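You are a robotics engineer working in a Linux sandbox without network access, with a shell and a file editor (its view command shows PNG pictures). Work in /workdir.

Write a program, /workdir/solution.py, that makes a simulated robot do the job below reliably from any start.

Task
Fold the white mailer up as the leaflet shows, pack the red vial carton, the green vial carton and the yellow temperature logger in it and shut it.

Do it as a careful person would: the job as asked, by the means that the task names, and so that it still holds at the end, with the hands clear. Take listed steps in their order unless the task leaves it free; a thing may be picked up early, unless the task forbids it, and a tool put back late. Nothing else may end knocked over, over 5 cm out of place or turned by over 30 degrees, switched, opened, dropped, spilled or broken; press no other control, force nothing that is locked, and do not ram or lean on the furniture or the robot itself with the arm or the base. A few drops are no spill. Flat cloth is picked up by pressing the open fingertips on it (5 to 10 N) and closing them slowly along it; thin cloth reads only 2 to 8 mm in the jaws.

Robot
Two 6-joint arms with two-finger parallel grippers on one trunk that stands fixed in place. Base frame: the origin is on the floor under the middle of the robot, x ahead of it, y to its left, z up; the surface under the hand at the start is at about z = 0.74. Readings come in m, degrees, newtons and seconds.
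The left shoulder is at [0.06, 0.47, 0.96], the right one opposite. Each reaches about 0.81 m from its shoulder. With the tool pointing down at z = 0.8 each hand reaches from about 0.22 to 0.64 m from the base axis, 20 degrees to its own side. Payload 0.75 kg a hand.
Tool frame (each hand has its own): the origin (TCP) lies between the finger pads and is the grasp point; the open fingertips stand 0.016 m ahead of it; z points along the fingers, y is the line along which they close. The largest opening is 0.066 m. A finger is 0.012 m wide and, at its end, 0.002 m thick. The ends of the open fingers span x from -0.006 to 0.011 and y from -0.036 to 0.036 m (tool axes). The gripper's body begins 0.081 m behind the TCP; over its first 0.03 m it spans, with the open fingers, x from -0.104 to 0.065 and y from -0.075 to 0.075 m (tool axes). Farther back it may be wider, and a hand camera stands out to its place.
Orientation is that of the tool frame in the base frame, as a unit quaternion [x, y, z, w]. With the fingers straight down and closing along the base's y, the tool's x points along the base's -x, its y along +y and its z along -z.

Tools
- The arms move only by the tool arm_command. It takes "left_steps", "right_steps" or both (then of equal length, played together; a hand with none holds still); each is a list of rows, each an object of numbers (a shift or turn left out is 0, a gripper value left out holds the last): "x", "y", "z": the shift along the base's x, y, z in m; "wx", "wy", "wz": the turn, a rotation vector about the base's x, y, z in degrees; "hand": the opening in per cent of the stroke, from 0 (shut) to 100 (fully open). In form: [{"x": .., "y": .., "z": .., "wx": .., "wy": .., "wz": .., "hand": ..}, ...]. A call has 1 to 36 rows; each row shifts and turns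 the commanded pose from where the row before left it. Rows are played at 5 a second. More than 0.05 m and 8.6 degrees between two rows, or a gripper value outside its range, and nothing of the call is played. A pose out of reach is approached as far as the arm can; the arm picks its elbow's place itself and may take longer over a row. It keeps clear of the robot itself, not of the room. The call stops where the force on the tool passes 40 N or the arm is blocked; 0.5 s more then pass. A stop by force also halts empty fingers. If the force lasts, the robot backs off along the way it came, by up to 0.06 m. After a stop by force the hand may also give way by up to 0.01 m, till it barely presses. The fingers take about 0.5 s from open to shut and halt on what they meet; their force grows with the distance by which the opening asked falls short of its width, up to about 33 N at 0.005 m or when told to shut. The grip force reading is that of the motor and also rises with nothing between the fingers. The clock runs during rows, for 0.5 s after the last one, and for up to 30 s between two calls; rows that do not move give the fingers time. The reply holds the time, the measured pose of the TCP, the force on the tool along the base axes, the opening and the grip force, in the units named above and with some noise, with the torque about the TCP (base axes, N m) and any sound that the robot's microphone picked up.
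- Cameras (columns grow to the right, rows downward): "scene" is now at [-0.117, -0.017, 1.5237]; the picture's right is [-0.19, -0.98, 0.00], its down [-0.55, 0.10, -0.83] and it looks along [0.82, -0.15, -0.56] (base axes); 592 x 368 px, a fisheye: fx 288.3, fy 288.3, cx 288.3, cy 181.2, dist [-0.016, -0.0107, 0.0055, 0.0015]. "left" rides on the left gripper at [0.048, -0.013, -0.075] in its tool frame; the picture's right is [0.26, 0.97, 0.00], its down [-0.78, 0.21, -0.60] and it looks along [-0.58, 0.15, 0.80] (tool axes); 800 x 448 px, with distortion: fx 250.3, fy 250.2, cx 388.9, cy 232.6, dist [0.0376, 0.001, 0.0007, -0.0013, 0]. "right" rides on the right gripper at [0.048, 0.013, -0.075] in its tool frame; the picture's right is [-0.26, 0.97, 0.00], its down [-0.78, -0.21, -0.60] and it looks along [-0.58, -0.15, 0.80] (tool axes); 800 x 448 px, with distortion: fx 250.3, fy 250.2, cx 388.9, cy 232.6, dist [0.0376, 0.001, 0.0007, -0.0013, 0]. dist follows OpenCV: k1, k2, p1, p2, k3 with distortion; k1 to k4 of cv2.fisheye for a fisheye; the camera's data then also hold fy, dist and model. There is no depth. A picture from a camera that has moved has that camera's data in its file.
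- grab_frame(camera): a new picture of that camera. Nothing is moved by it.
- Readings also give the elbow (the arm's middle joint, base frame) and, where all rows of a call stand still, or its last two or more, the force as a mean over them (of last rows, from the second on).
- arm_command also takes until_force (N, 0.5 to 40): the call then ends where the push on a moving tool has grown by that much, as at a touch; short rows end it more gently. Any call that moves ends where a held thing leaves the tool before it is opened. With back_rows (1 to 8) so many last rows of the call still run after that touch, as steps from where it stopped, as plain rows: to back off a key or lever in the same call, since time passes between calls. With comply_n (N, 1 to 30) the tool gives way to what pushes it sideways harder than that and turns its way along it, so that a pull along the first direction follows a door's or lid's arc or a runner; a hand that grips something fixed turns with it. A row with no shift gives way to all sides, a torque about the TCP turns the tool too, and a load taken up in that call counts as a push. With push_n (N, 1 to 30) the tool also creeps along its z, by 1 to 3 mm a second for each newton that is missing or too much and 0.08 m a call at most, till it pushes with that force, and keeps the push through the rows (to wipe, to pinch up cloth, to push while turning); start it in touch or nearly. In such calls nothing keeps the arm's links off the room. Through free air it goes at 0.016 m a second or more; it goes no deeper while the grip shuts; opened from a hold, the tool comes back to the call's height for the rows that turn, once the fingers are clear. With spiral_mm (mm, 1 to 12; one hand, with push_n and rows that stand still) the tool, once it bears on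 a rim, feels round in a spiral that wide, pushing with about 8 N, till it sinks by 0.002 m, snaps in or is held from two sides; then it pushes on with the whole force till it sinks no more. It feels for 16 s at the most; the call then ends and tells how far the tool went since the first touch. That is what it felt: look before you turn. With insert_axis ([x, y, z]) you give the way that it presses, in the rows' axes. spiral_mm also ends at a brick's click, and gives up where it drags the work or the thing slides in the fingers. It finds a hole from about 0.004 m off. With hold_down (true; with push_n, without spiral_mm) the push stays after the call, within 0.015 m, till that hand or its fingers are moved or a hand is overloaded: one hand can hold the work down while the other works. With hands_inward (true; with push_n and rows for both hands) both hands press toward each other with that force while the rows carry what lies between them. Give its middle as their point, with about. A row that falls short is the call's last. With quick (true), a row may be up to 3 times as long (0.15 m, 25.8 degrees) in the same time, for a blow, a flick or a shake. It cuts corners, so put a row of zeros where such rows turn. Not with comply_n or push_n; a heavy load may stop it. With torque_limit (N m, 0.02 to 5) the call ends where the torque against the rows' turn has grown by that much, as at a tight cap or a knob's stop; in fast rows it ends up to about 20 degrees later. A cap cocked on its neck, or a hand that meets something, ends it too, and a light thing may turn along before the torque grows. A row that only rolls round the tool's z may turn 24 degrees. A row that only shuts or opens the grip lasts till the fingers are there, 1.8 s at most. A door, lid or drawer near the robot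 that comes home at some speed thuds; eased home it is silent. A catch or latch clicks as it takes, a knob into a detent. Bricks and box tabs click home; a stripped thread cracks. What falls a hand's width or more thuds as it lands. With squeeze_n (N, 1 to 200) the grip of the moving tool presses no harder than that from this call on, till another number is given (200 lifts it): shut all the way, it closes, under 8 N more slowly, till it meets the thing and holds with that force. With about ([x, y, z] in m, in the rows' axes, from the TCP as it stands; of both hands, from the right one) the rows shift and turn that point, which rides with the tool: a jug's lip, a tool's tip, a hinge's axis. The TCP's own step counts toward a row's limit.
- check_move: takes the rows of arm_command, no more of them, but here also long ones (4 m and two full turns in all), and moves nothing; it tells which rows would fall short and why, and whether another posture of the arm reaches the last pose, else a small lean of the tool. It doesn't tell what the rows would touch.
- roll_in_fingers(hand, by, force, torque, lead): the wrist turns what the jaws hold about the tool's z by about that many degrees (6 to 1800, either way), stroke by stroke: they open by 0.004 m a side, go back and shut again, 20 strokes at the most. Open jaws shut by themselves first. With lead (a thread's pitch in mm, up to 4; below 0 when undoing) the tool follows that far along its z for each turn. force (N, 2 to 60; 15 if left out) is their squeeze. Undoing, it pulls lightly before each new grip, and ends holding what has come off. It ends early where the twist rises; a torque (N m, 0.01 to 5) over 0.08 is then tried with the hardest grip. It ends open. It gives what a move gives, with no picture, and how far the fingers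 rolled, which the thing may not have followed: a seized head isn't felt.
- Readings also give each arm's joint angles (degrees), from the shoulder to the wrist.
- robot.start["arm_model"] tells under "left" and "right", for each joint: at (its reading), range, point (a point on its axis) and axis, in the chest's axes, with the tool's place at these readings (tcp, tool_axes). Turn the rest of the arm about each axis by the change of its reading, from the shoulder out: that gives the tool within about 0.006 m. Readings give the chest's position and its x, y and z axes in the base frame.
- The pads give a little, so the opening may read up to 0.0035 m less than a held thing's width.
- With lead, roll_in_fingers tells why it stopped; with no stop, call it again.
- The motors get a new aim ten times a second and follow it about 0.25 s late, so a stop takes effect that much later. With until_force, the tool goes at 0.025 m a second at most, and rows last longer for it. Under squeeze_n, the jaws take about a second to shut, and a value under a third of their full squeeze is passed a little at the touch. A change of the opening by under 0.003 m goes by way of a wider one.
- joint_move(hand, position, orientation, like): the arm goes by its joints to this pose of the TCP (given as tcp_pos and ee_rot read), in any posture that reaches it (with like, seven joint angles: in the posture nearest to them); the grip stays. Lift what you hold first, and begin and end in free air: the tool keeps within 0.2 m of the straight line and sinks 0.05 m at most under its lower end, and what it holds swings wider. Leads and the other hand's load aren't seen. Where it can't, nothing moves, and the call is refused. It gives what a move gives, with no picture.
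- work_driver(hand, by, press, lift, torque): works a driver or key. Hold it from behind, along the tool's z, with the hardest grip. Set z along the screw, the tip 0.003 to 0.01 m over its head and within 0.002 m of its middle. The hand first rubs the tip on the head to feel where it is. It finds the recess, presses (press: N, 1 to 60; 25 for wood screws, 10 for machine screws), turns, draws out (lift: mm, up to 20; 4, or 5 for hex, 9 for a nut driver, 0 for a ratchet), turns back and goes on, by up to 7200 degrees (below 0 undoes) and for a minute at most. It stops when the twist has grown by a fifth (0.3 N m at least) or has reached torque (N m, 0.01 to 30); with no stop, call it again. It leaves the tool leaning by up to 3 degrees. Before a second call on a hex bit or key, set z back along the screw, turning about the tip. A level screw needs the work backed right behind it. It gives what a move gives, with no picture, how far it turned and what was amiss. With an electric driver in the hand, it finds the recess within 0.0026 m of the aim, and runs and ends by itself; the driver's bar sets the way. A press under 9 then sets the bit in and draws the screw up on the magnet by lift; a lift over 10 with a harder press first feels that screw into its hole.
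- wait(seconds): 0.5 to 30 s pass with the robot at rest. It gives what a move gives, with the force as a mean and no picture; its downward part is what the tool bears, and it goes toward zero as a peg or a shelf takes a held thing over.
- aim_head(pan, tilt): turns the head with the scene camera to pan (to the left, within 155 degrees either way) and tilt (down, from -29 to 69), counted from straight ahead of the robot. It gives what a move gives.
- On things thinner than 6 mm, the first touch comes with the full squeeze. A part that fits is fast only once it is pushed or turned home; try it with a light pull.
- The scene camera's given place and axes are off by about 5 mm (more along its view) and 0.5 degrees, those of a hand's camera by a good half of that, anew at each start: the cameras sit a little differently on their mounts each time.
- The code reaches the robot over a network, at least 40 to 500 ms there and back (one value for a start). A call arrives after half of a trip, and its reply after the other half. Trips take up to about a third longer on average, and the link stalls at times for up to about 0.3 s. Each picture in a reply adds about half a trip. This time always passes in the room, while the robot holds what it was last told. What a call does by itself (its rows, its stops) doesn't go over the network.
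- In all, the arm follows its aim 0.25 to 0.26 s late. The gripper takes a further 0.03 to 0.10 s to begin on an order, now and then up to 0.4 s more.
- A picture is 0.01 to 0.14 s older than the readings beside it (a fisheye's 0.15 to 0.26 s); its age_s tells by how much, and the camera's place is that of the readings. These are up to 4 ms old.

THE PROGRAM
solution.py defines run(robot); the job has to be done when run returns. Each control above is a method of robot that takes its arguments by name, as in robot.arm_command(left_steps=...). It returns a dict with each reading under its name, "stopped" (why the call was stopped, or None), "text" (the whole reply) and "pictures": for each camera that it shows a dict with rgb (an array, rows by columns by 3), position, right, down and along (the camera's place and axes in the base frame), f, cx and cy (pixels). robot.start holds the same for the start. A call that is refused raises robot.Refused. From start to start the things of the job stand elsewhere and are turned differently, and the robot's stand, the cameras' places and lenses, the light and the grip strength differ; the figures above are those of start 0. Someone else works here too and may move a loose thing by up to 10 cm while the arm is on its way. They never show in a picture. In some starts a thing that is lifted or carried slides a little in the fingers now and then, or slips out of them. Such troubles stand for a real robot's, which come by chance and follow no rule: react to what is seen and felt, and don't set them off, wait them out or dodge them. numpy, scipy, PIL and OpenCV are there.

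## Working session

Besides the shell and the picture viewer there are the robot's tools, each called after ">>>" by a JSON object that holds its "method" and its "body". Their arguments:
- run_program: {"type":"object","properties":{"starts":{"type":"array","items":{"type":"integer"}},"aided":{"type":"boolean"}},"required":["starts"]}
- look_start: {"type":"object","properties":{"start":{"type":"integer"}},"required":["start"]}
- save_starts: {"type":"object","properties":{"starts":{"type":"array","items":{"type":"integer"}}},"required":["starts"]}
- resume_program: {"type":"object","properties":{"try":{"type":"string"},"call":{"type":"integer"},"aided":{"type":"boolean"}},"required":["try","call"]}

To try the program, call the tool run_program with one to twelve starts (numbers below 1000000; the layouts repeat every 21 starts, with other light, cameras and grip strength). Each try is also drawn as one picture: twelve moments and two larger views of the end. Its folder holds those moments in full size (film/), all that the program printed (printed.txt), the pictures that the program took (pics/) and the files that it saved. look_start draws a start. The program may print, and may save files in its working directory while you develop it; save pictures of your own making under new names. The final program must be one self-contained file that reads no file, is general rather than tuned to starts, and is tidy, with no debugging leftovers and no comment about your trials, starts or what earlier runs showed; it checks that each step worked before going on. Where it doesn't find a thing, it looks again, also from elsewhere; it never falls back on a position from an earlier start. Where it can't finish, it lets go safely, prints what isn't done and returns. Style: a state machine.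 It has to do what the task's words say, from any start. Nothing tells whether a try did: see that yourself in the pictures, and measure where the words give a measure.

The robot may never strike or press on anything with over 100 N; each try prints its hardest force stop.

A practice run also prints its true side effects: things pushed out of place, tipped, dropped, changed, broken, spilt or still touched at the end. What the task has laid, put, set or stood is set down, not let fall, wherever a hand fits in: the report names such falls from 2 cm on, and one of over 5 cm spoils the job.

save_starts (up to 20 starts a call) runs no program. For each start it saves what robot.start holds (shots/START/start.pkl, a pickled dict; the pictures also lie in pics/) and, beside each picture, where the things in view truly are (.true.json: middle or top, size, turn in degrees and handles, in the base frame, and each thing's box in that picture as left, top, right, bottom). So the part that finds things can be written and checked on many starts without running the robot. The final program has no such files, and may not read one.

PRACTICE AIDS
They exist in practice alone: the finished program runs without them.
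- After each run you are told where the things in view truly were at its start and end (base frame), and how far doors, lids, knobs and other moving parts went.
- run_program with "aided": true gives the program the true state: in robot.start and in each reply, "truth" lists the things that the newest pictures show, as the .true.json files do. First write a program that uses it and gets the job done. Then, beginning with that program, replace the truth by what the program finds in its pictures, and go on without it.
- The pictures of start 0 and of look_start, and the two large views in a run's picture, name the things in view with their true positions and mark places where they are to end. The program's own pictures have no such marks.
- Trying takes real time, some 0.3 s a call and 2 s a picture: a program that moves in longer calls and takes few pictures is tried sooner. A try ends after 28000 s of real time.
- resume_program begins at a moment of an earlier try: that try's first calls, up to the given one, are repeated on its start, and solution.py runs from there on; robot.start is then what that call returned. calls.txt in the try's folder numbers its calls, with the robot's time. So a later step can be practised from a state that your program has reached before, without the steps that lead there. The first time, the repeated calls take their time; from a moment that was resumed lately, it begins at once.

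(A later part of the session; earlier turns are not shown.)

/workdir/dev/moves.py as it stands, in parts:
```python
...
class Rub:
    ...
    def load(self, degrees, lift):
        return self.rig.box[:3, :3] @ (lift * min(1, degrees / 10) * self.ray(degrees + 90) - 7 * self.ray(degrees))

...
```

```bash
cd /workdir; cat dev/track.py; cat dev/model.py
```

```text
# ---------------------------------------------------------------- following the mailer as it is folded

def panel_rims():
    """Points round all panels of the flat blank: panel, place, tangent, outward normal, and crease (-1 if cut)."""
    parts = []
    for k, (name, (parent, _, _, outline)) in enumerate(PANELS.items()):
        middle, segments = np.r_[outline.mean(0), CARD / 2], []
        for a, b in zip(outline, np.roll(outline, -1, 0)):
            a, b = np.r_[a, CARD / 2], np.r_[b, CARD / 2]
            out = unit(cross(b - a, UP))
            segments.append((a, b, out * np.sign(out @ (a - middle))))
        for p, t, n in zip(*sample_edges(segments, 0.005)):
            kin = [m for m in PANELS if (m == parent or PANELS[m][0] == name)
                   and cv2.pointPolygonTest(np.float32(PANELS[m][3]), tuple((p + 0.002 * n)[:2]), False) > 0]
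            crease = -1 if not kin else CREASES.index(name if kin[0] == parent else kin[0])
            tab, notch = abs(p[1]) > 0.22 and 0.014 < abs(p[0]) < 0.04, p[0] < -0.11 and abs(p[1]) < 0.013
            if not tab and not notch:
                parts.append((k, p, t, n, crease))
    return [np.array(column) for column in zip(*parts)]


def panel_bounds():
    """For each panel the lines (normal, offset) that bound it."""
    bounds = np.zeros((len(PANELS), 10, 3))
    for k, panel in enumerate(PANELS.values()):
        hull = cv2.convexHull(np.float32(panel[3]))[:, 0].astype(float)
        for i, (a, b) in enumerate(zip(hull, np.roll(hull, -1, 0))):
            normal = unit((b[1] - a[1], a[0] - b[0]))
            bounds[k, i] = *normal, -normal @ a
    return bounds


def carried_by(name):
    return [] if name == 'floor' else [name] + carried_by(PANELS[name][0])


RIMS, BOUNDS = panel_rims(), panel_bounds()
CARRIED = np.array([[crease in carried_by(name) for crease in CREASES] for name in PANELS])
SWING = {'front': (0, 172), 'back': (0, 172), 'lid': (-100, 96), 'tuck': (-20, 128), 'ear': (-60, 120),
         'outer': (0, 100), 'top': (-12, 100), 'inner': (-12, 112), 'wing': (-40, 120)}


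def panel_poses(box, angles):
    poses = {}
    for name, (parent, point, axis, _) in PANELS.items():
        poses[name] = poses[parent] @ turn(axis, angles[name], point) if parent else box
    return np.array(list(poses.values()))


def depths(poses, eye, points):
    """For rays from the eye through points: the share of the way at which each panel is met (inf if never)."""
    R, origin = poses[:, :3, :3], poses[:, None, :3, 3]
    start, way = (eye - origin) @ R, (points - eye) @ R
    share = (CARD / 2 - start[..., 2]) / (way[..., 2] + 1e-12)
    hit = start[..., :2] + share[..., None] * way[..., :2]
    within = (BOUNDS[..., :2] @ hit.transpose(0, 2, 1) + BOUNDS[..., 2:]).max(1) <= 0
    return np.where(within & (share > 0), share, np.inf)


class Sight:
    """The edges of the mailer that one picture should show, and how well it does show them."""

    def __init__(self, rig, view):
        self.view, self.told, self.board = view, view.pose, rig.board
        self.sigma = np.r_[np.repeat((0.003, np.radians(0.7)) if view.hand else (0.0005, np.radians(0.04)), 3), 0.3]
        self.blur = 1.0 if view.hand else 1.3
        balls = [hand.balls(hand.q) for hand in rig.hands.values()]
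        balls += [(apply(item.pose, [(x, 0, item.size[2] / 2) for x in (-0.018, 0.018)]), [0.026] * 2)
                  for item in rig.items if item.pose is not None]
        centres, radii = np.vstack([b[0] for b in balls]) - view.pose[:3, 3], np.concatenate([b[1] for b in balls])
        ahead = np.linalg.norm(centres, axis=1) > radii + 0.02
        self.centres, self.radii = centres[ahead], radii[ahead]

    def lay(self, poses, angles):
        """Finds the edge points that are in view, and which of them stand out against the table."""
        view, (panel, P, T, N, crease) = self.view, RIMS
        eye, R = view.pose[:3, 3], poses[panel, :3, :3]
        P, T, N, Z = (R @ P[..., None])[..., 0] + poses[panel, :3, 3], (R @ T[..., None])[..., 0], (R @ N[..., None])[..., 0], R[..., 2]
        far = np.linalg.norm(P - eye, axis=1)
        ray = (P - eye) / far[:, None]
        across = np.cross(T, ray)
        length = np.linalg.norm(across, axis=1)
        across *= (np.sign((across * N).sum(1)) / (length + 1e-9))[:, None]
        along = ray @ self.centres.T
        masked = ((self.centres ** 2).sum(1) - along ** 2 < self.radii ** 2) & (along > 0) & (along < far[:, None] + 0.01)
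        under_deck = (eye[0] < DECK[1, 0]) & (eye[0] + ray[:, 0] * (0.9 - eye[2]) / (ray[:, 2] + 1e-9) < 0.15)
        keep = np.flatnonzero((length > 0.3) & ~masked.any(1) & ~under_deck & (ray @ view.pose[:3, 2] > 0.3) & view.inside(view.project(P), 6))
        keep = keep[depths(poses, eye, P[keep]).min(0) > 1 - 0.002 / far[keep]]
        P, T, Z, across, ray, far, panel, crease, length = (a[keep] for a in (P, T, Z, across, ray, far, panel, crease, length))
        rim = P + Z * np.sign((Z * across).sum(1))[:, None] * CARD / 2
        face = P - Z * np.sign((Z * ray).sum(1))[:, None] * CARD / 2
        beyond = rim + across * (0.001 + 2 * far / view.focal[0])[:, None]
        foot = eye + ray * ((TABLE - eye[2]) / np.minimum(ray[:, 2], -1e-3))[:, None]
        free = np.isinf(depths(poses, eye, beyond).min(0)) & (foot[:, 0] < self.board - 0.01) & (np.abs(foot[:, 1]) < 0.9)
        bent = np.r_[np.abs([angles[name] for name in CREASES]), 180][crease] > 30
        use = free | bent
        self.points, self.free, self.panel = np.where(free[:, None], rim, face)[use], free[use], panel[use]
        camera = view.pose[:3, :3]
        self.px, self.normal = view.normals(apply(inv(view.pose), self.points), T[use] @ camera, across[use] @ camera)
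        weight = (length * np.minimum(1, 0.005 * view.focal[0] / far / 2.5))[use]
        cell = np.unique((self.px // 3) @ (1, 1000), return_inverse=True)[1]       # edges that coincide count once
        self.weight = weight / np.maximum(1, np.bincount(cell, weight)[cell] / 1.2)

    def contrast(self, px, normal, free, span):
        """How much like the expected edges the picture is at these pixels; about 1 for a clear edge."""
        inner, outer, view = px - span * normal, px + span * normal, self.view
        step = (view.sample(view.card, inner[..., free, :]) - view.sample(view.card, outer[..., free, :])) / 0.5
        shade = np.abs(view.sample(view.light, inner[..., ~free, :]) - view.sample(view.light, outer[..., ~free, :])) / 0.25
        out = np.zeros(px.shape[:-1])
        out[..., free], out[..., ~free] = step, shade
        return out

    def score(self, motions=None, span=1.5, every=1):
        """The evidence for the edges as laid, or for each of several motions of them."""
        points, normal, free, weight = (a[::every] for a in (self.points, self.normal, self.free, self.weight))
        if motions is None:
            px = self.px[::every]
        else:
            M = inv(self.view.pose) @ motions
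            px = self.view.pixels(points @ M[:, :3, :3].transpose(0, 2, 1) + M[:, None, :3, 3])
        found = np.clip(self.contrast(px, normal, free, span * self.blur), -0.5, 1) * self.view.inside(px)
        return (found - 0.35) @ (weight * np.where(free, 1, 0.6))

    def offsets(self, reach):
        """How far outward of each point its edge lies in the picture, and the weight of that finding."""
        s = np.arange(-reach, reach + 0.1, 0.5)
        line = self.contrast(self.px + s[:, None, None] * self.normal, self.normal, self.free, self.blur)
        k, i = np.argmax(line * (1 - 0.5 * (s[:, None] / reach) ** 2), 0).clip(1, len(s) - 2), np.arange(len(self.px))
        bend = line[k - 1, i] - 2 * line[k, i] + line[k + 1, i]
        fine = 0.25 * (line[k - 1, i] - line[k + 1, i]) / np.where(bend < -1e-6, bend, -1e9)
        return s[k] + fine.clip(-0.5, 0.5), np.clip(2 * line[k, i] - 0.4, 0, 1) * self.weight * np.where(self.free, 1, 0.4)


def lay_all(sights, box, angles):
    poses = panel_poses(box, angles)
    for sight in sights:
        sight.lay(poses, angles)
    return poses


def search_pose(sights, box, angles, far, step, swing, notch):
    """The best of the mailer's places on a grid round the given one."""
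    lay_all(sights, box, angles)
    shifts, turns = np.arange(-far, far + 1e-6, step), np.arange(-swing, swing + 1e-6, notch)
    trials = np.stack(np.meshgrid(shifts, shifts, turns), -1).reshape(-1, 3)
    places = np.array([turn(UP, a) for a in turns])[np.searchsorted(turns, trials[:, 2])]
    places[:, :2, 3] = trials[:, :2]
    score = sum(sight.score(box @ places @ inv(box), step / 0.002, 1 + len(sight.px) // 150) for sight in sights)
    return box @ places[np.argmax(score - 2 * ((trials / (far, far, swing)) ** 2).sum(1))]


def search_angle(sights, box, angles, name):
    """The best of a crease's angles."""
    def merit(angle):
        trial = dict(angles, **{name: angle})
        poses = lay_all(sights, box, trial)
        low = min(apply(T, GRIDS[panel])[:, 2].min() for T, panel in zip(poses, PANELS))
        return sum(sight.score(span=2) for sight in sights) - 2 * min(1, abs(angle - angles[name]) / 30) - 50 * (low < TABLE - 0.006)

    low, high = SWING[name.split()[-1]]
    return max(np.r_[angles[name], np.arange(low, high + 1, 4.0)], key=merit)


def refine(sights, box, angles, loose):
    """Lays the model's edges on the pictures' by least squares over pose, angles and small errors of the cameras."""
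    size = 3 + len(CREASES)
    sigma = np.r_[0.01, 0.01, 0.1, np.radians([10 if name in loose else 2.5 for name in CREASES]),
                  np.concatenate([sight.sigma for sight in sights])]
    x, start, first = np.zeros(len(sigma)), box, angles
    for reach in (5, 4, 3, 2, 2):
        poses = lay_all(sights, box, angles)
        axes = np.array([T[:3, :3] @ PANELS[name][2] for T, name in zip(poses[1:], CREASES)])
        hinges = np.array([apply(T, PANELS[name][1]) for T, name in zip(poses[1:], CREASES)])
        rows, wanted, weights = [], [], []
        for i, sight in enumerate(sights):
            view, P = sight.view, sight.points
            G = np.stack([((view.project(P + d) - sight.px) * sight.normal).sum(1) / 1e-4 for d in np.eye(3) * 1e-4], 1)
            J = np.zeros((len(P), len(x)))
            J[:, :2], J[:, 2] = G[:, :2], np.cross(P - box[:3, 3], G)[:, 2]
            J[:, 3:size] = (np.cross(P[:, None] - hinges, G[:, None]) * axes).sum(2) * CARRIED[sight.panel]
            J[:, size + 7 * i:size + 7 * i + 7] = np.c_[-G, -np.cross(P - view.pose[:3, 3], G), sight.free]
            offset, weight = sight.offsets(reach)
            offset -= sight.free * x[size + 7 * i + 6]      # blur makes light card look a little larger
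            rows.append(J), wanted.append(offset), weights.append(weight)
        J, wanted, weights, change = np.vstack(rows), np.concatenate(wanted), np.concatenate(weights), 0 * x
        for scale in (reach, reach / 2, reach / 3, reach / 3):
            w = 0.5 * weights / (1 + ((wanted - J @ change) / scale) ** 2) ** 2
            change = np.linalg.solve(J.T @ (J * w[:, None]) + np.diag(sigma ** -2.0), J.T @ (w * wanted) - x / sigma ** 2)
        x = x + change
        box = on_table(*(start[:2, 3] + x[:2]), yaw_of(start) + np.degrees(x[2]))
        angles = {name: first[name] + turned for name, turned in zip(CREASES, np.degrees(x[3:size]))}
        for sight, d in zip(sights, x[size:].reshape(-1, 7)):
            sight.view.pose = nudged(sight.told, d[:6]); sight.swell = d[6]
    return box, angles


def agreement(sights, box, angles):
    """The share of the mailer's outline that the pictures show where the model has it."""
    lay_all(sights, box, angles)
    found = np.concatenate([(s.contrast(s.px, s.normal, s.free, 1.5 * s.blur) > 0.5)[s.free] for s in sights])
    return found.sum() / (len(found) + 10)


def track(rig, views, loose):
    """Updates the mailer's pose and angles from pictures; the loose creases may have turned by any amount."""
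    for wide in (False, True):
        sights = [Sight(rig, view) for view in views]
        box, angles = rig.box, dict(rig.angles)
        if wide:
            box = search_pose(sights[:1], box, angles, 0.12, 0.008, 40, 5)
        box = search_pose(sights, box, angles, 0.016, 0.004, 12, 2)
        for name in loose:
            angles[name] = search_angle(sights, box, angles, name)
        box, angles = refine(sights, box, angles, loose)
        share = agreement(sights, box, angles)
        rig.sights = sights
        for sight in sights:
            sight.view.pose = sight.told
        if share > (0.55 if wide else 0.7):
            rig.box, rig.angles = box, angles
            return share
        loose = [*loose, *free_creases(rig)]
    raise Trouble('the mailer is not where and how it should be')


def free_creases(rig):
    """The creases that no locked side wall holds."""
    held = [f'{side} {name}' for side in rig.locked for name in ('front ear', 'back ear', 'top', 'inner')]
    return [name for name in CREASES if name not in held + ['front', 'back'] * bool(held)]


# ---------------------------------------------------------------- finding the other things

def find_board(view, box):
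    """How far ahead the leaflet's board stands on the table; the flat blank lies at box."""
    x, y = np.arange(0.4, 0.95, 0.003), np.arange(-0.3, 0.21, 0.02)
    points = np.stack(np.meshgrid(x, y, TABLE), -1)[:, :, 0]
    light = view.sample(view.light, view.project(points))
    blank = cKDTree(apply(box, np.vstack(list(GRIDS.values())))).query(points)[0] < 0.02
    white = light > np.median(light[(points[..., 0] < 0.58) & ~blank]) + 0.3
    feet = [x[i] for row, covered in zip(white, blank) for i in np.flatnonzero(row[1:] & ~row[:-1])
            if not covered[i] and not covered[i:].any() and row[i + 1:i + 8].mean() > 0.6 and row[i:i + 60].mean() > 0.5
            and not row[max(0, i - 12):i].any() and x[i] < 0.75]
    return np.percentile(feet, 20) if len(feet) > 3 else 0.6


def coloured(view, item, label=True):
    """The pixels of a thing (the thickest patch of its colour on the table, and its label) and their place; or None."""
    coarse = view.rgb[::4, ::4]
    rgb = view.rgb / np.median(coarse / (coarse.mean(2, keepdims=True) + 1), (0, 1))
    hue, saturation, value = cv2.split(cv2.cvtColor(np.float32(rgb), cv2.COLOR_RGB2HSV))
    mask = (np.abs((hue - item.hue + 180) % 360 - 180) < item.spread) & (saturation > item.vivid) & (saturation * value > 18)
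    px = np.argwhere(mask)[:, ::-1]
    if len(px) < 12:
        return None
    places = view.on_plane(px, TABLE + 0.02)
    pixel = np.linalg.norm(places - view.pose[:3, 3], axis=1) / view.focal[0]
    depth = (cv2.distanceTransform(np.uint8(mask), cv2.DIST_L2, 3)[mask] - 0.6) * pixel
    depth *= ((places[:, :2] > (0.08, -0.65)) & (places[:, :2] < (0.75, 0.52))).all(1)
    k = np.argmax(depth)
    if depth[k] < 0.003:
        return None
    near = np.zeros_like(mask)
    near[mask] = np.linalg.norm(places - places[k], axis=1) < 0.085
    reach = int(0.07 / pixel[k])
    around = view.light[max(0, px[k, 1] - reach):px[k, 1] + reach, max(0, px[k, 0] - reach):px[k, 0] + reach]
    for pixels in (near | (view.light > np.percentile(around, 60) + 0.3) & label & view.fisheye, near):
        labels = cv2.connectedComponents(cv2.dilate(np.uint8(pixels), np.ones((3, 3))))[1]
        found = np.argwhere(pixels & (labels == labels[px[k, 1], px[k, 0]]))[:, ::-1].astype(float)
        places = view.on_plane(found, TABLE + 0.02)
        if np.linalg.norm(places - places.mean(0), axis=1).max() < 0.07:
            break
    return found, places.mean(0)


def fit_item(item, view, patch, z=TABLE):
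    """The pose at which a thing's outline fits its patch in a picture, and the share of the outline that does."""
    angles = np.radians(np.arange(0, 360, 15))
    ways = np.array([np.cos(angles), np.sin(angles)])
    corners = np.stack(np.meshgrid((-0.5, 0.5), (-0.5, 0.5), (0, 1)), -1).reshape(-1, 3) * item.size
    px, middle = patch
    best, pixel = np.r_[middle[:2], 0], np.linalg.norm(middle - view.pose[:3, 3]) / view.focal[0]
    for far, swing in ((0.036, 1.6), (0.008, 0.25), (0.002, 0.06)):
        steps = np.linspace(-1, 1, 15)
        trials = best + np.stack(np.meshgrid(far * steps, far * steps, swing * steps), -1).reshape(-1, 3)
        flat = trials[:, :1] + 1j * trials[:, 1:2] + np.exp(1j * trials[:, 2:]) * (corners[:, 0] + 1j * corners[:, 1])
        points = np.stack([flat.real, flat.imag, 0 * flat.real + z + corners[:, 2]], -1)
        misses = ((view.project(points) @ ways).max(1) - (px @ ways).max(0) - 0.2) * pixel / (0.001 + pixel / 2 + far / 10)
        k = np.argmin((np.hypot(1, misses) * np.where(misses > 0, 1, 2) - (misses <= 0)).sum(1))     # some may be hidden
        best = trials[k]
    return on_table(*best[:2], np.degrees(best[2]), z), (np.abs(misses[k]) < 1.5).mean()


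def notice(rig, item, view):
    """Whether a picture shows a thing; its pose is taken from there unless it lies about where it was."""
    patch = coloured(view, item)
    if patch and (item.pose is None or np.hypot(*(patch[1] - item.pose[:3, 3])[:2]) > 0.04):
        item.pose = fit_item(item, view, patch)[0]
    return bool(patch)


def sight_item(rig, item, hand):
    """Takes a thing's pose from the hand that is over it, or roughly from the head. Tells whether it is sure."""
    fits = []
    for camera in (hand, None):
        view = rig.look(camera)
        patch = coloured(view, item)
        if patch:
            fits.append(fit_item(item, view, patch, TABLE + CARD * in_mailer(rig, patch[1])))
            if camera and fits[0][1] > 0.7:
                break
    if not fits:
        item.pose = None
        raise Trouble(f'the {item.name} is gone')
    place = max(fits, key=lambda fit: fit[1])[0]
    item.pose = place if place[:3, 0] @ item.pose[:3, 0] > 0 else place @ turn(UP, 180)
    return camera is hand


def in_mailer(rig, point):
    return bool((np.abs(apply(inv(rig.box), point)[:2]) < (0.06, 0.093)).all())


def place_across(rig, item, view):
    """How far to the left of the mailer's middle a thing lies in it (mm), seen from the head; or None."""
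    patch = coloured(view, item, label=False)
    if patch:
        points = apply(inv(rig.box), view.on_plane(patch[0], TABLE + CARD + item.size[2]))
        low, high = np.percentile(points[:, 1], (3, 97))
        if in_mailer(rig, patch[1]) and high - low < item.size[1] + 0.012:
            return 500 * (low + high)
    return None


# ---------------------------------------------------------------- the mailer
# Its frame: origin on the table under the middle of the floor, x toward the lid, y left, z up.

CARD = 0.003
TABLE = 0.74
FACING = {'back': 1, 'front': -1}


def mirrored(half):
    return half + [(u, -v) for u, v in reversed(half)]


def build_panels():
    """name -> (parent, a point of the crease, its axis, outline), all as on the flat blank."""
    table = {'floor': (None, (0, 0), (1, 0), mirrored([(-54, 93), (54, 93)])),
             'front': ('floor', (-54, 0), (0, 1), mirrored([(-117, 90), (-54, 90)])),
             'back': ('floor', (54, 0), (0, -1), mirrored([(54, 90), (117, 90)])),
             'lid': ('back', (117, 0), (0, -1), mirrored([(117, 82), (221.5, 82)])),
             'tuck': ('lid', (221.5, 0), (0, -1),
                      mirrored([(221.5, 77.5), (258, 77.5), (268, 75), (275.5, 67), (277.5, 58)]))}
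    ear = [(57, 90), (57, 135), (61, 139), (99.5, 139), (113.5, 114), (115, 90)]
    for s, side in ((1, 'left'), (-1, 'right')):
        for name, parent, v, shape in (
                ('front ear', 'front', 90, [(-u, v) for u, v in reversed(ear)]),
                ('back ear', 'back', 90, ear),
                ('outer', 'floor', 93.2, [(-55, 93.2), (-55, 156.3), (55, 156.3), (55, 93.2)]),
                ('top', side + ' outer', 156.3, [(-51, 156.3), (-51, 163.1), (51, 163.1), (51, 156.3)]),
                ('inner', side + ' top', 163.1, [(-51, 163.1), (-48, 224), (48, 224), (51, 163.1)]),
                ('wing', 'lid', 82, [(120, 82), (125, 98), (135, 111), (148, 124), (164, 135.5), (196, 135.5),
                                     (215, 82)])):
            table[side + ' ' + name] = (parent, (0, s * v), (s, 0), [(a, s * b) for a, b in shape[::s]])
    return {name: (parent, np.r_[np.array(point) / 1000, CARD / 2], np.r_[axis, 0.0], np.array(shape) / 1000)
            for name, (parent, point, axis, shape) in table.items()}


PANELS = build_panels()
CREASES = list(PANELS)[1:]


def folded(name, angles):
    """Takes points of a panel from the flat blank to where they are with the creases at these angles."""
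    parent, point, axis, _ = PANELS[name]
    if parent is None:
        return np.eye(4)
    return folded(parent, angles) @ turn(axis, angles.get(name, 0), point)


def panel_grid(outline, spacing):
    """Points spread over a flat panel and round its rim."""
    low, high = outline.min(0), outline.max(0)
    grid = np.stack(np.meshgrid(*map(np.arange, low + spacing / 2, high, [spacing] * 2)), -1).reshape(-1, 2)
    inner = [p for p in grid if cv2.pointPolygonTest(np.float32(outline), tuple(p), False) > 0]
    rim = sample_edges([(a, b, 0) for a, b in zip(outline, np.roll(outline, -1, 0))], spacing)[0]
    points = np.vstack([outline, rim, *inner])
    return np.c_[points, np.full(len(points), CARD / 2)]


GRIDS = {name: panel_grid(panel[3], 0.012) for name, panel in PANELS.items()}


def blank_edges():
    """The flat blank's free edges and its slots."""
    runs = [[(277.5, 0), (277.5, 58), (275.5, 67), (268, 75), (258, 77.5), (224, 77.5)],
            [(214, 85), (196, 135.5), (164, 135.5), (148, 124), (135, 111), (125, 98)],
            [(114.8, 95), (113.5, 114), (99.5, 139), (62, 139)], [(55, 141), (55, 154)],
            [(50.7, 165), (48, 224), (40, 224)], [(14, 224), (-14, 224)], [(-40, 224), (-48, 224), (-50.7, 165)],
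            [(-55, 154), (-55, 141)], [(-62, 139), (-99.5, 139), (-113.5, 114), (-114.8, 95)],
            [(-117, 88), (-117, 13)]]
    runs += [[(u - 11.5, 89), (u + 11.5, 89), (u + 11.5, 84), (u - 11.5, 84), (u - 11.5, 89)] for u in (-27.5, 27.5)]
    segments = []
    for run in runs:
        for a, b in zip(run, run[1:]):
            du, dv = unit(np.subtract(b, a))
            for s in (1, -1):
                segments.append(((a[0] / 1e3, s * a[1] / 1e3, CARD), (b[0] / 1e3, s * b[1] / 1e3, CARD),
                                 (dv, -s * du, 0)))
    return sample_edges(segments, 0.004)


BLANK_EDGES = blank_edges()


def on_table(x, y, yaw, z=TABLE):
    return shift(x, y, z) @ turn((0, 0, 1), yaw)


def yaw_of(T):
    return np.degrees(np.arctan2(T[1, 0], T[0, 0]))


def find_blank(view):
    """Rough place of the flat blank in a picture, by laying its shape over the table's plane; or None."""
    cell = 0.004
    x, y = np.arange(-0.1, 0.85, cell), np.arange(-0.6, 0.6, cell)
    X, Y = np.meshgrid(x, y, indexing='ij')
    px = view.project(np.stack([X, Y, np.full_like(X, TABLE)], -1))
    grey = np.where(view.inside(px), view.sample(view.pale, px), 0)
    desk = grey[(X > 0.25) & (X < 0.62) & (np.abs(Y) < 0.45) & (grey > 0)]
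    low, high = np.percentile(desk, [35, 93])
    white = np.where(grey > (low + high) / 2, 1, np.where(grey > 0.65 * low, -1, 0)).astype(np.float32)
    half, best = 76, (0, None)
    for yaw in range(-90, 91, 3):
        R = turn((0, 0, 1), yaw)[:2, :2]
        shape = np.zeros((2 * half + 1,) * 2, np.uint8)
        for panel in PANELS.values():
            cv2.fillPoly(shape, [np.round((panel[3] @ R.T)[:, ::-1] / cell + half).astype(np.int32)], 1)
        kernel = 2.0 * shape - cv2.dilate(shape, np.ones((11, 11), np.uint8))
        score = cv2.filter2D(white, -1, kernel.astype(np.float32), borderType=cv2.BORDER_CONSTANT)
        i, j = np.unravel_index(np.argmax(score), score.shape)
        if score[i, j] / np.abs(kernel).sum() > best[0]:
            best = (score[i, j] / np.abs(kernel).sum(), on_table(x[i], y[j], yaw))
    return best[1] if best[0] > 0.4 else None


# ---------------------------------------------------------------- the things to pack

class Item:
    """A box-shaped thing; its frame lies on the table under its middle, with x along its length."""

    def __init__(self, name, size, hue, spread, vivid):
        self.name, self.size = name, mm(*size)
        self.hue, self.spread, self.vivid = hue, spread, vivid
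        self.pose = None
        self.packed = False

    def points(self):
        steps = [np.linspace(-0.5, 0.5, 5), np.linspace(-0.5, 0.5, 3), np.linspace(0, 1, 3)]
        return apply(self.pose, np.stack(np.meshgrid(*steps), -1).reshape(-1, 3) * self.size)
```

```bash
cd /workdir; cat dev/debug.py; cat tools/build.py; ls runs/083_start5 runs/083_start5/film; ls runs | tail -12
```

```text
# ================================================================ dev only
import pickle, base64, io, sys as _sys, time as _time, traceback as _tb
np.set_printoptions(suppress=True, precision=1, linewidth=200)
RESUME = None
CHEAT = True
STOP_AT = None
MOST = 6
TROUBLES = []
NAMES = {'front wall': 'front', 'back wall': 'back', 'lid': 'lid', 'tuck flap': 'tuck'}
CENTRES = {'floor': (0, 0), 'front': (-0.0855, 0), 'back': (0.0855, 0), 'lid': (0.170, 0)}
for s_, n_ in ((1, 'left'), (-1, 'right')):
    NAMES.update({n_ + ' ' + a: n_ + ' ' + b for a, b in (('front ear', 'front ear'), ('back ear', 'back ear'), ('outer wall', 'outer'), ('wall top', 'top'), ('inner wall', 'inner'), ('lid wing', 'wing'))})
    CENTRES.update({n_ + ' outer': (0, s_ * 0.1247), n_ + ' top': (0, s_ * 0.1597), n_ + ' inner': (0, s_ * 0.1935)})
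TRUTH, SHOWN, LOG, TRACE, ROWS = {}, {}, [], [], []
short = lambda n: n.replace('left ', 'L').replace('right ', 'R').replace('front ear', 'fe').replace('back ear', 'be')
I = lambda v: ','.join(f'{x:.0f}' for x in v)


def true_state(since):
    T = {n: t for n, t in TRUTH.items() if t['n'] > since}
    ang = {NAMES[n]: t['now'] for n, t in T.items() if 'now' in t and n in NAMES}
    A, Bp = [], []
    known = lambda m: m == 'floor' or (m in ang and known(PANELS[m][0]))
    for n, t in T.items():
        m = 'floor' if n == 'white mailer' else NAMES.get(n)
        if m in CENTRES and 'centre' in t and known(m):
            A.append(apply(folded(m, ang), np.r_[CENTRES[m], 0.0015])[:2]); Bp.append(t['centre'][:2])
    M = T.get('white mailer')
    if M:
        for du in (-0.05, 0.05): A.append((du, 0)); Bp.append(apply(on_table(*M['centre'][:2], M['yaw'] + 90), (du, 0, 0))[:2])
    if len(A) < 2: return None, ang
    A, Bp = np.array(A), np.array(Bp)
    a, b = A - A.mean(0), Bp - Bp.mean(0)
    yaw = np.degrees(np.arctan2((a[:, 0] * b[:, 1] - a[:, 1] * b[:, 0]).sum(), (a * b).sum()))
    return on_table(*(Bp.mean(0) - turn(UP, yaw)[:2, :2] @ A.mean(0)), yaw), ang


def where():
    f, names = _sys._getframe(2), []
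    while f:
        if f.f_code.co_name not in ('g', 'play', 'move', 'stroke', 'follow', 'command', 'jump', 'go', 'work', 'run', '<module>', '_run_code', '_run_module_as_main', '<listcomp>'): names.append(f.f_code.co_name)
        f = f.f_back
    return '/'.join(names[:2][::-1])


class Counted:
    def __init__(s, robot): s._r = robot; s.n = 0; s.start = robot.start; s.Refused = robot.Refused; s.rig = None
    def __getattr__(s, k):
        f = getattr(s._r, k)
        def g(**kw):
            s.n += 1
            r = f(**kw)
            s.where = where()
            for t in r.get('truth') or []: TRUTH[t['name'].replace('white mailer ', '')] = dict(t, n=s.n)
            odd = [l for l in r['text'].split('\n') if not l.startswith(('time:', 'left_', 'right_', 'chest ', 'head pan', 'taken', 'left joints allow', 'right joints allow', 'truth', 'stops so far'))]
            if odd: note(f'<{s.n}> {s.where} ' + ' / '.join(odd)[:300])
            return r
        return g


def note(text, loud=False):
    TRACE.append(text)
    if loud: print(text)


_take, _look, _row_to, _track, _sight_item, _calibrate, _place_across, _Trouble = Rig.take, Rig.look, Hand.row_to, track, sight_item, calibrate, place_across, Trouble.__init__
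def take(rig, reply):
    _take(rig, reply)
    n, s = rig.robot.n, ''
    for h in rig.hands.values():
        if rig.box is not None and np.abs(SHOWN.get(h.side, 0) - h.q).max() > 0.003:
            SHOWN[h.side] = h.q
            s += f" {h.side[0].upper()} {I((inv(rig.box) @ h.tip)[:3, 3] * 1e3)} off {I((inv(rig.box) @ h.tip - inv(rig.box) @ h.aimed)[:3, 3] * 1e3)} F {I(h.force)} w{h.width * 1e3:.1f}"
    for name, t in TRUTH.items():
        if t['n'] == n:
            if 'now' in t and name in NAMES and abs(SHOWN.get(name, 0) - t['now']) >= 1.5:
                SHOWN[name] = t['now']; s += f" {short(NAMES[name])}={t['now']:.0f}"
            elif 'now' not in t and name not in ('inside', 'leaflet') and 'centre' in t:
                v = np.r_[np.array(t['centre']) * 1e3 - (0, 0, 740), t.get('yaw', 0), t.get('tilt', 0) or 0]
                d = np.abs(SHOWN.get(name, v + 5) - v)
                if d.max() > 1.9:
                    SHOWN[name] = v; s += f" [{name.split()[0]} {I(v)}]"
    note(f'{n} {rig.robot.where}{s}')
    return reply
def look(rig, hand=None):
    view = _look(rig, hand)
    view.n, view.balls = rig.robot.n, {s: (h.q, h.width, h.error) for s, h in rig.hands.items()}
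    return view
def row_to(hand, goal, lead):
    return _row_to(hand, goal, lead)
Rig.take, Rig.look, Hand.row_to = take, look, row_to
STATE = ['']


def pack_view(v):
    d = {k: x for k, x in v.__dict__.items() if k not in ('rgb', 'pale', 'bright', 'hand', 'light', 'card')}
    return dict(d, png=cv2.imencode('.png', v.rgb)[1], side=v.hand.side if v.hand else None)


def entry(rig, kind, views, **more):
    LOG.append(dict(more, kind=kind, state=STATE[0], where=where(), views=[pack_view(v) for v in views], box=rig.box, angles=dict(rig.angles), board=rig.board,
                    items=[(i.pose, i.packed) for i in rig.items], truth={k: dict(t) for k, t in TRUTH.items()}, true=true_state(views[0].n - 1)))
    return LOG[-1]


def true_item(item):
    t = TRUTH[item.name]
    return on_table(*t['centre'][:2], t['yaw'])


def track(rig, views, loose=()):
    e = entry(rig, 'track', views, loose=loose)
    (B, ang), before, q = e['true'], rig.box, 0
    try: q = _track(rig, views, loose)
    finally:
        e['got'] = rig.box, dict(rig.angles); rig.sights = None
        d = inv(before) @ rig.box
        s = f"  #{len(LOG) - 1} q{q:.2f} box {I(rig.box[:2, 3] * 1e3)},{yaw_of(rig.box):.0f} moved {I(d[:2, 3] * 1e3)},{yaw_of(d):.0f} " + ' '.join(f'{short(n)}={rig.angles[n]:.0f}' for n in loose)
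        if B is not None:
            d = inv(B) @ rig.box
            s += f" ERR {I(d[:2, 3] * 1e3)},{yaw_of(d):.1f} " + ' '.join(f'{short(n)}:{rig.angles[n] - a:+.0f}' for n, a in ang.items() if abs(rig.angles[n] - a) > 4)
        note(s)


def sight_item(rig, item, hand):
    looks, before = [], item.pose
    def spy(h=None): looks.append(Rig.look(rig, h)); return looks[-1]
    rig.look = spy
    try: sure = _sight_item(rig, item, hand)
    finally:
        del rig.look
        entry(rig, 'item', looks, item=item.name)
    d = inv(true_item(item)) @ item.pose if item.name in TRUTH else np.eye(4)
    note(f'  #{len(LOG) - 1} item {item.name[:5]} sure={sure} moved {gap(before, item.pose)[0] * 1e3:.0f} ERR {I(d[:2, 3] * 1e3)},{(yaw_of(d) + 90) % 180 - 90:.0f}')
    return sure


def calibrate(hands, seen, box):
    out = _calibrate(hands, seen, box)
    note(f'  # calibrate {len(seen)} misfit {out[1]:.2f}')
    return out


def place_across(rig, item, view):
    v = _place_across(rig, item, view)
    note(f'  # across {item.name[:5]} {v}')
    return v


def trouble_init(s, *a):
    _Trouble(s, *a)
    if 'cannot reach its work' not in a[0]: note(f'!! {a[0]}')
Trouble.__init__ = trouble_init


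class _P(pickle.Pickler):
    def persistent_id(s, o):
        if isinstance(o, type) and o.__module__ == Rig.__module__: return o.__name__
        if isinstance(o, Counted): return 'ROBOT'
    def reducer_override(s, o):
        if isinstance(o, View): return (int, ())
        if type(o).__module__ == Rig.__module__ and not isinstance(o, (type, Counted)): return (object.__new__, (type(o),), o.__dict__)
        return NotImplemented


class Stop(BaseException): pass


def enter(rig, name, troubled):
    STATE[0] = name
    rig.reply = {k: v for k, v in rig.reply.items() if k != 'pictures'}
    with open(f'ck_{rig.robot.n}.pkl', 'wb') as f: _P(f).dump((rig.robot.n, rig, name, TRUTH, troubled))
    note(f"== {name} @{rig.robot.n} t{rig.reply['time']:.0f}")
    if troubled: print(f'@{rig.robot.n}', end=' '); TROUBLES.append(name)
    if name == STOP_AT or len(TROUBLES) > MOST: raise Stop


def run(robot):
    c, rig = Counted(robot), None
    try:
        if RESUME is None:
            rig, index, troubled = Rig(c), 0, False
            for t in robot.start.get('truth') or []: TRUTH[t['name'].replace('white mailer ', '')] = dict(t, n=0)
        else:
            class U(pickle.Unpickler):
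                def persistent_load(s, n): return c if n == 'ROBOT' else globals()[n]
            c.n, rig, name, truth, troubled = U(io.BytesIO(base64.b64decode(RESUME))).load()
            TRUTH.update(truth)
            index = [s[0] for s in states(rig)].index(name)
        work(rig, index, troubled)
    except Stop: pass
    except Exception: print(_tb.format_exc()[-900:])
    finally:
        print('END', STATE[0], c.n, ' '.join(f"{short(NAMES[n])}={t['now']:.0f}" for n, t in TRUTH.items() if n in NAMES and 'now' in t), f'cpu {_time.process_time():.0f}')
        open('trace.txt', 'w').write('\n'.join(TRACE) + '\n')
        pickle.dump(dict(log=LOG, rows=ROWS, errors={s: h.error for s, h in rig.hands.items()}, arm=robot.start.get('arm_model')), open('log.pkl', 'wb'))
import sys,base64,os
os.chdir('/workdir')
# build.py [final] [cheat] [stop=NAME] [runs/X/ck_N.pkl]
a=sys.argv[1:]
src=''.join(open(f'dev/{f}.py').read() for f in open('dev/parts.txt').read().split()+([] if 'final' in a else ['debug']))
if 'cheat' not in a: src=src.replace('CHEAT = True','CHEAT = False')
for x in a:
    if x.endswith('.pkl'): src=src.replace('RESUME = None','RESUME = %r'%base64.b64encode(open(x,'rb').read()).decode())
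    if x.startswith('stop='): src=src.replace('STOP_AT = None','STOP_AT = %r'%x[5:])
    if x.endswith('.py'): src+=open(x).read()
open('solution.py','w').write(src); compile(src,'s','exec')
runs/083_start5:
calls.txt
ck_0.pkl
ck_111.pkl
ck_19.pkl
ck_210.pkl
ck_262.pkl
ck_323.pkl
ck_371.pkl
ck_411.pkl
ck_463.pkl
ck_526.pkl
ck_537.pkl
ck_549.pkl
ck_561.pkl
ck_573.pkl
film
film.png
log.pkl
pics
printed.txt
solution.py
trace.txt

runs/083_start5/film:
00_0s.png
01_59s.png
02_136s.png
03_243s.png
04_373s.png
05_453s.png
06_577s.png
07_682s.png
08_749s.png
09_818s.png
10_862s.png
11_908s.png
078_start0
079_start0
080_start0
081_start0
082_start0
082_start1
083_start0
083_start2
083_start3
083_start4
083_start5
083_start8
```

```bash
cd /workdir; grep -n "!!" -B6 runs/083_start5/trace.txt | cut -c1-260 | head -90; python3 - <<'E'
import json,glob
for s in range(21):
    fs=glob.glob(f'shots/{s}/pics/*scene.true.json')
    if not fs: print(s,'none'); continue
    t=json.load(open(fs[0]))
    t=t if isinstance(t,list) else t.get('things',t)
    print(s,[ (x['name'][:14],[round(v,2) for v in x.get('centre',x.get('top',[]))]) for x in t if 'mailer' not in x['name']])
E
```

```text
94-107 pick_up/settle L -85,284,18 off -1,-1,-1 F -7,3,3 w51.9
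95-108 pick_up/grip L -85,284,17 off -1,-0,-2 F -6,1,2 w30.9 [red 310,261,16,-118,0]
96-109 clear_table/carry L -113,393,59 off -2,-11,0 F 1,-18,-9 w30.9 [red 309,372,57,-179,1]
97-110 carry/settle L -114,393,59 off -3,-11,0 F -2,-27,-8 w30.9
98-<111> clear_table/carry stopped in row 2 (left hand): the force on the tool passed its limit at 40 N (the readings are from after the stop); the commanded pose is now the measured one
99-111 clear_table/carry L -109,395,50 off 2,-9,9 F 1,0,-3 w30.9 [red 313,373,48,180,2]
100:!! the arm was stopped (stopped in row 2 (left hand): the force on the tool passed its limit at 40 N (the readings are from after the stop); the commanded pose is now the measured one)
--
485-531 watch/travel R 7,-290,179 off 8,-240,54 F 11,0,-5 w30.3
486-532 travel/grip R 6,-290,180 off -1,-0,1 F 5,0,-4 w66.3
487-  #43 q0.93 box 390,-44,-2 moved 3,0,-0  ERR 8,-3,-0.3 Ltop:+9 Rtop:-10 Rbe:+5
488-536 travel/grip
489-<537> bring/travel stopped (left hand): the force on the tool passed its limit at 40 N (the readings are from after the stop); the commanded pose is now the measured one
490-537 bring/travel L -1,339,66 off 12,50,-123 F 2,-1,-0 w24.7
491:!! the left arm did not arrive (stopped (left hand): the force on the tool passed its limit at 40 N (the readings are from after the stop); the commanded pose is now the measured one)
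--
498-543 watch/travel L -8,290,189 off -1,-75,24 F 2,-2,4 w38.8
499-544 travel/grip L -8,289,189 off 0,-0,0 F 3,-0,3 w65.7
500-  #44 q0.92 box 390,-44,-2 moved 0,0,-0 lid=-49 tuck=-0 Louter=89 Lwing=5 Router=90 Rwing=1 ERR 8,-2,-0.3 Ltop:+9 Rtop:-11 Rbe:+5
501-548 travel/grip L -10,289,187 off -1,-0,-1 F -4,-1,3 w25.7
502-<549> bring/travel stopped (left hand): the force on the tool passed its limit at 40 N (the readings are from after the stop); the commanded pose is now the measured one
503-549 bring/travel L 1,340,66 off 10,50,-122 F 1,-1,2 w25.7
504:!! the left arm did not arrive (stopped (left hand): the force on the tool passed its limit at 40 N (the readings are from after the stop); the commanded pose is now the measured one)
--
511-555 watch/travel L -8,290,188 off -3,-75,24 F 2,-2,3 w39.5
512-556 travel/grip L -9,290,188 off -0,0,0 F -1,-1,3 w65.8
513-  #45 q0.92 box 390,-44,-2 moved -0,0,0 lid=-49 tuck=-0 Louter=90 Lwing=6 Router=90 Rwing=1 ERR 8,-2,-0.3 Ltop:+8 Rtop:-11 Rbe:+5
514-560 travel/grip L -9,289,187 off -1,0,-1 F -2,-1,2 w25.6
515-<561> bring/travel stopped (left hand): the force on the tool passed its limit at 40 N (the readings are from after the stop); the commanded pose is now the measured one
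516-561 bring/travel L 2,339,67 off 10,49,-121 F 2,-2,-1 w25.6
517:!! the left arm did not arrive (stopped (left hand): the force on the tool passed its limit at 40 N (the readings are from after the stop); the commanded pose is now the measured one)
--
524-567 watch/travel L -9,290,188 off -5,-74,24 F 1,-2,4 w39.7
525-568 travel/grip L -9,290,188 off -0,-0,-0 F 2,0,4 w65.9
526-  #46 q0.93 box 390,-44,-2 moved 0,-0,0 lid=-49 tuck=-3 Louter=89 Lwing=5 Router=90 Rwing=1 ERR 8,-2,-0.3 Ltop:+9 Rtop:-11 Rbe:+5
527-572 travel/grip L -9,291,187 off -1,0,-1 F -1,-0,4 w25.9
528-<573> bring/travel stopped (left hand): the force on the tool passed its limit at 40 N (the readings are from after the stop); the commanded pose is now the measured one
529-573 bring/travel L -7,334,69 off 2,43,-119 F 6,-2,-2 w25.9
530:!! the left arm did not arrive (stopped (left hand): the force on the tool passed its limit at 40 N (the readings are from after the stop); the commanded pose is now the measured one)
--
537-579 watch/travel L -8,290,188 off 2,-72,22 F 2,-2,4 w40.0
538-580 travel/grip L -8,290,188 off -0,-0,0 F -0,-2,4 w66.0
539-  #47 q0.91 box 390,-44,-2 moved 0,0,-0 lid=-49 tuck=-2 Louter=89 Lwing=5 Router=90 Rwing=1 ERR 8,-2,-0.3 Ltop:+9 Rtop:-11 Rbe:+5
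540-584 travel/grip
541-<585> bring/travel stopped (left hand): the force on the tool passed its limit at 40 N (the readings are from after the stop); the commanded pose is now the measured one
542-585 bring/travel L 16,349,65 off 25,60,-123 F 1,-1,0 w25.6
543:!! the left arm did not arrive (stopped (left hand): the force on the tool passed its limit at 40 N (the readings are from after the stop); the commanded pose is now the measured one)
0 [('red vial carto', [0.32, 0.28, 0.76]), ('green vial car', [0.44, 0.26, 0.76]), ('yellow tempera', [0.35, -0.44, 0.75])]
1 [('red vial carto', [0.31, 0.29, 0.76]), ('green vial car', [0.52, 0.23, 0.76]), ('yellow tempera', [0.28, -0.38, 0.75])]
2 [('red vial carto', [0.33, 0.3, 0.76]), ('green vial car', [0.53, 0.23, 0.76]), ('yellow tempera', [0.39, -0.39, 0.75])]
3 [('red vial carto', [0.34, 0.28, 0.76]), ('green vial car', [0.43, 0.29, 0.76]), ('yellow tempera', [0.35, -0.34, 0.75])]
4 [('red vial carto', [0.33, 0.26, 0.76]), ('green vial car', [0.44, 0.28, 0.76]), ('yellow tempera', [0.31, -0.36, 0.75])]
5 [('red vial carto', [0.31, 0.26, 0.76]), ('green vial car', [0.52, 0.23, 0.76]), ('yellow tempera', [0.48, -0.47, 0.75])]
6 [('red vial carto', [0.28, 0.23, 0.76]), ('green vial car', [0.49, 0.25, 0.76]), ('yellow tempera', [0.23, -0.43, 0.75])]
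7 [('red vial carto', [0.33, 0.23, 0.76]), ('green vial car', [0.52, 0.23, 0.76]), ('yellow tempera', [0.25, -0.33, 0.75])]
8 [('red vial carto', [0.41, 0.28, 0.76]), ('green vial car', [0.47, 0.29, 0.76]), ('yellow tempera', [0.46, -0.31, 0.75])]
9 [('red vial carto', [0.37, 0.25, 0.76]), ('green vial car', [0.48, 0.28, 0.76]), ('yellow tempera', [0.45, -0.35, 0.75])]
10 [('red vial carto', [0.3, 0.25, 0.76]), ('green vial car', [0.42, 0.26, 0.76]), ('yellow tempera', [0.43, -0.43, 0.75])]
11 [('red vial carto', [0.21, 0.27, 0.76]), ('green vial car', [0.33, 0.27, 0.76]), ('yellow tempera', [0.46, -0.37, 0.75])]
12 [('red vial carto', [0.32, 0.31, 0.76]), ('green vial car', [0.39, 0.25, 0.76]), ('yellow tempera', [0.4, -0.43, 0.75])]
13 [('red vial carto', [0.24, 0.28, 0.76]), ('green vial car', [0.41, 0.27, 0.76]), ('yellow tempera', [0.45, -0.42, 0.75])]
14 [('red vial carto', [0.32, 0.3, 0.76]), ('green vial car', [0.42, 0.25, 0.76]), ('yellow tempera', [0.28, -0.47, 0.75])]
15 [('red vial carto', [0.4, 0.26, 0.76]), ('green vial car', [0.57, 0.22, 0.76]), ('yellow tempera', [0.34, -0.41, 0.75])]
16 [('red vial carto', [0.24, 0.26, 0.76]), ('green vial car', [0.49, 0.27, 0.76]), ('yellow tempera', [0.25, -0.38, 0.75])]
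17 [('red vial carto', [0.3, 0.25, 0.76]), ('green vial car', [0.38, 0.28, 0.76]), ('yellow tempera', [0.31, -0.33, 0.75])]
18 [('red vial carto', [0.24, 0.29, 0.76]), ('green vial car', [0.35, 0.31, 0.76]), ('yellow tempera', [0.27, -0.38, 0.75])]
19 [('red vial carto', [0.36, 0.29, 0.76]), ('green vial car', [0.42, 0.25, 0.76]), ('yellow tempera', [0.42, -0.41, 0.75])]
20 [('red vial carto', [0.24, 0.24, 0.76]), ('green vial car', [0.4, 0.25, 0.76]), ('yellow tempera', [0.44, -0.44, 0.75])]
```

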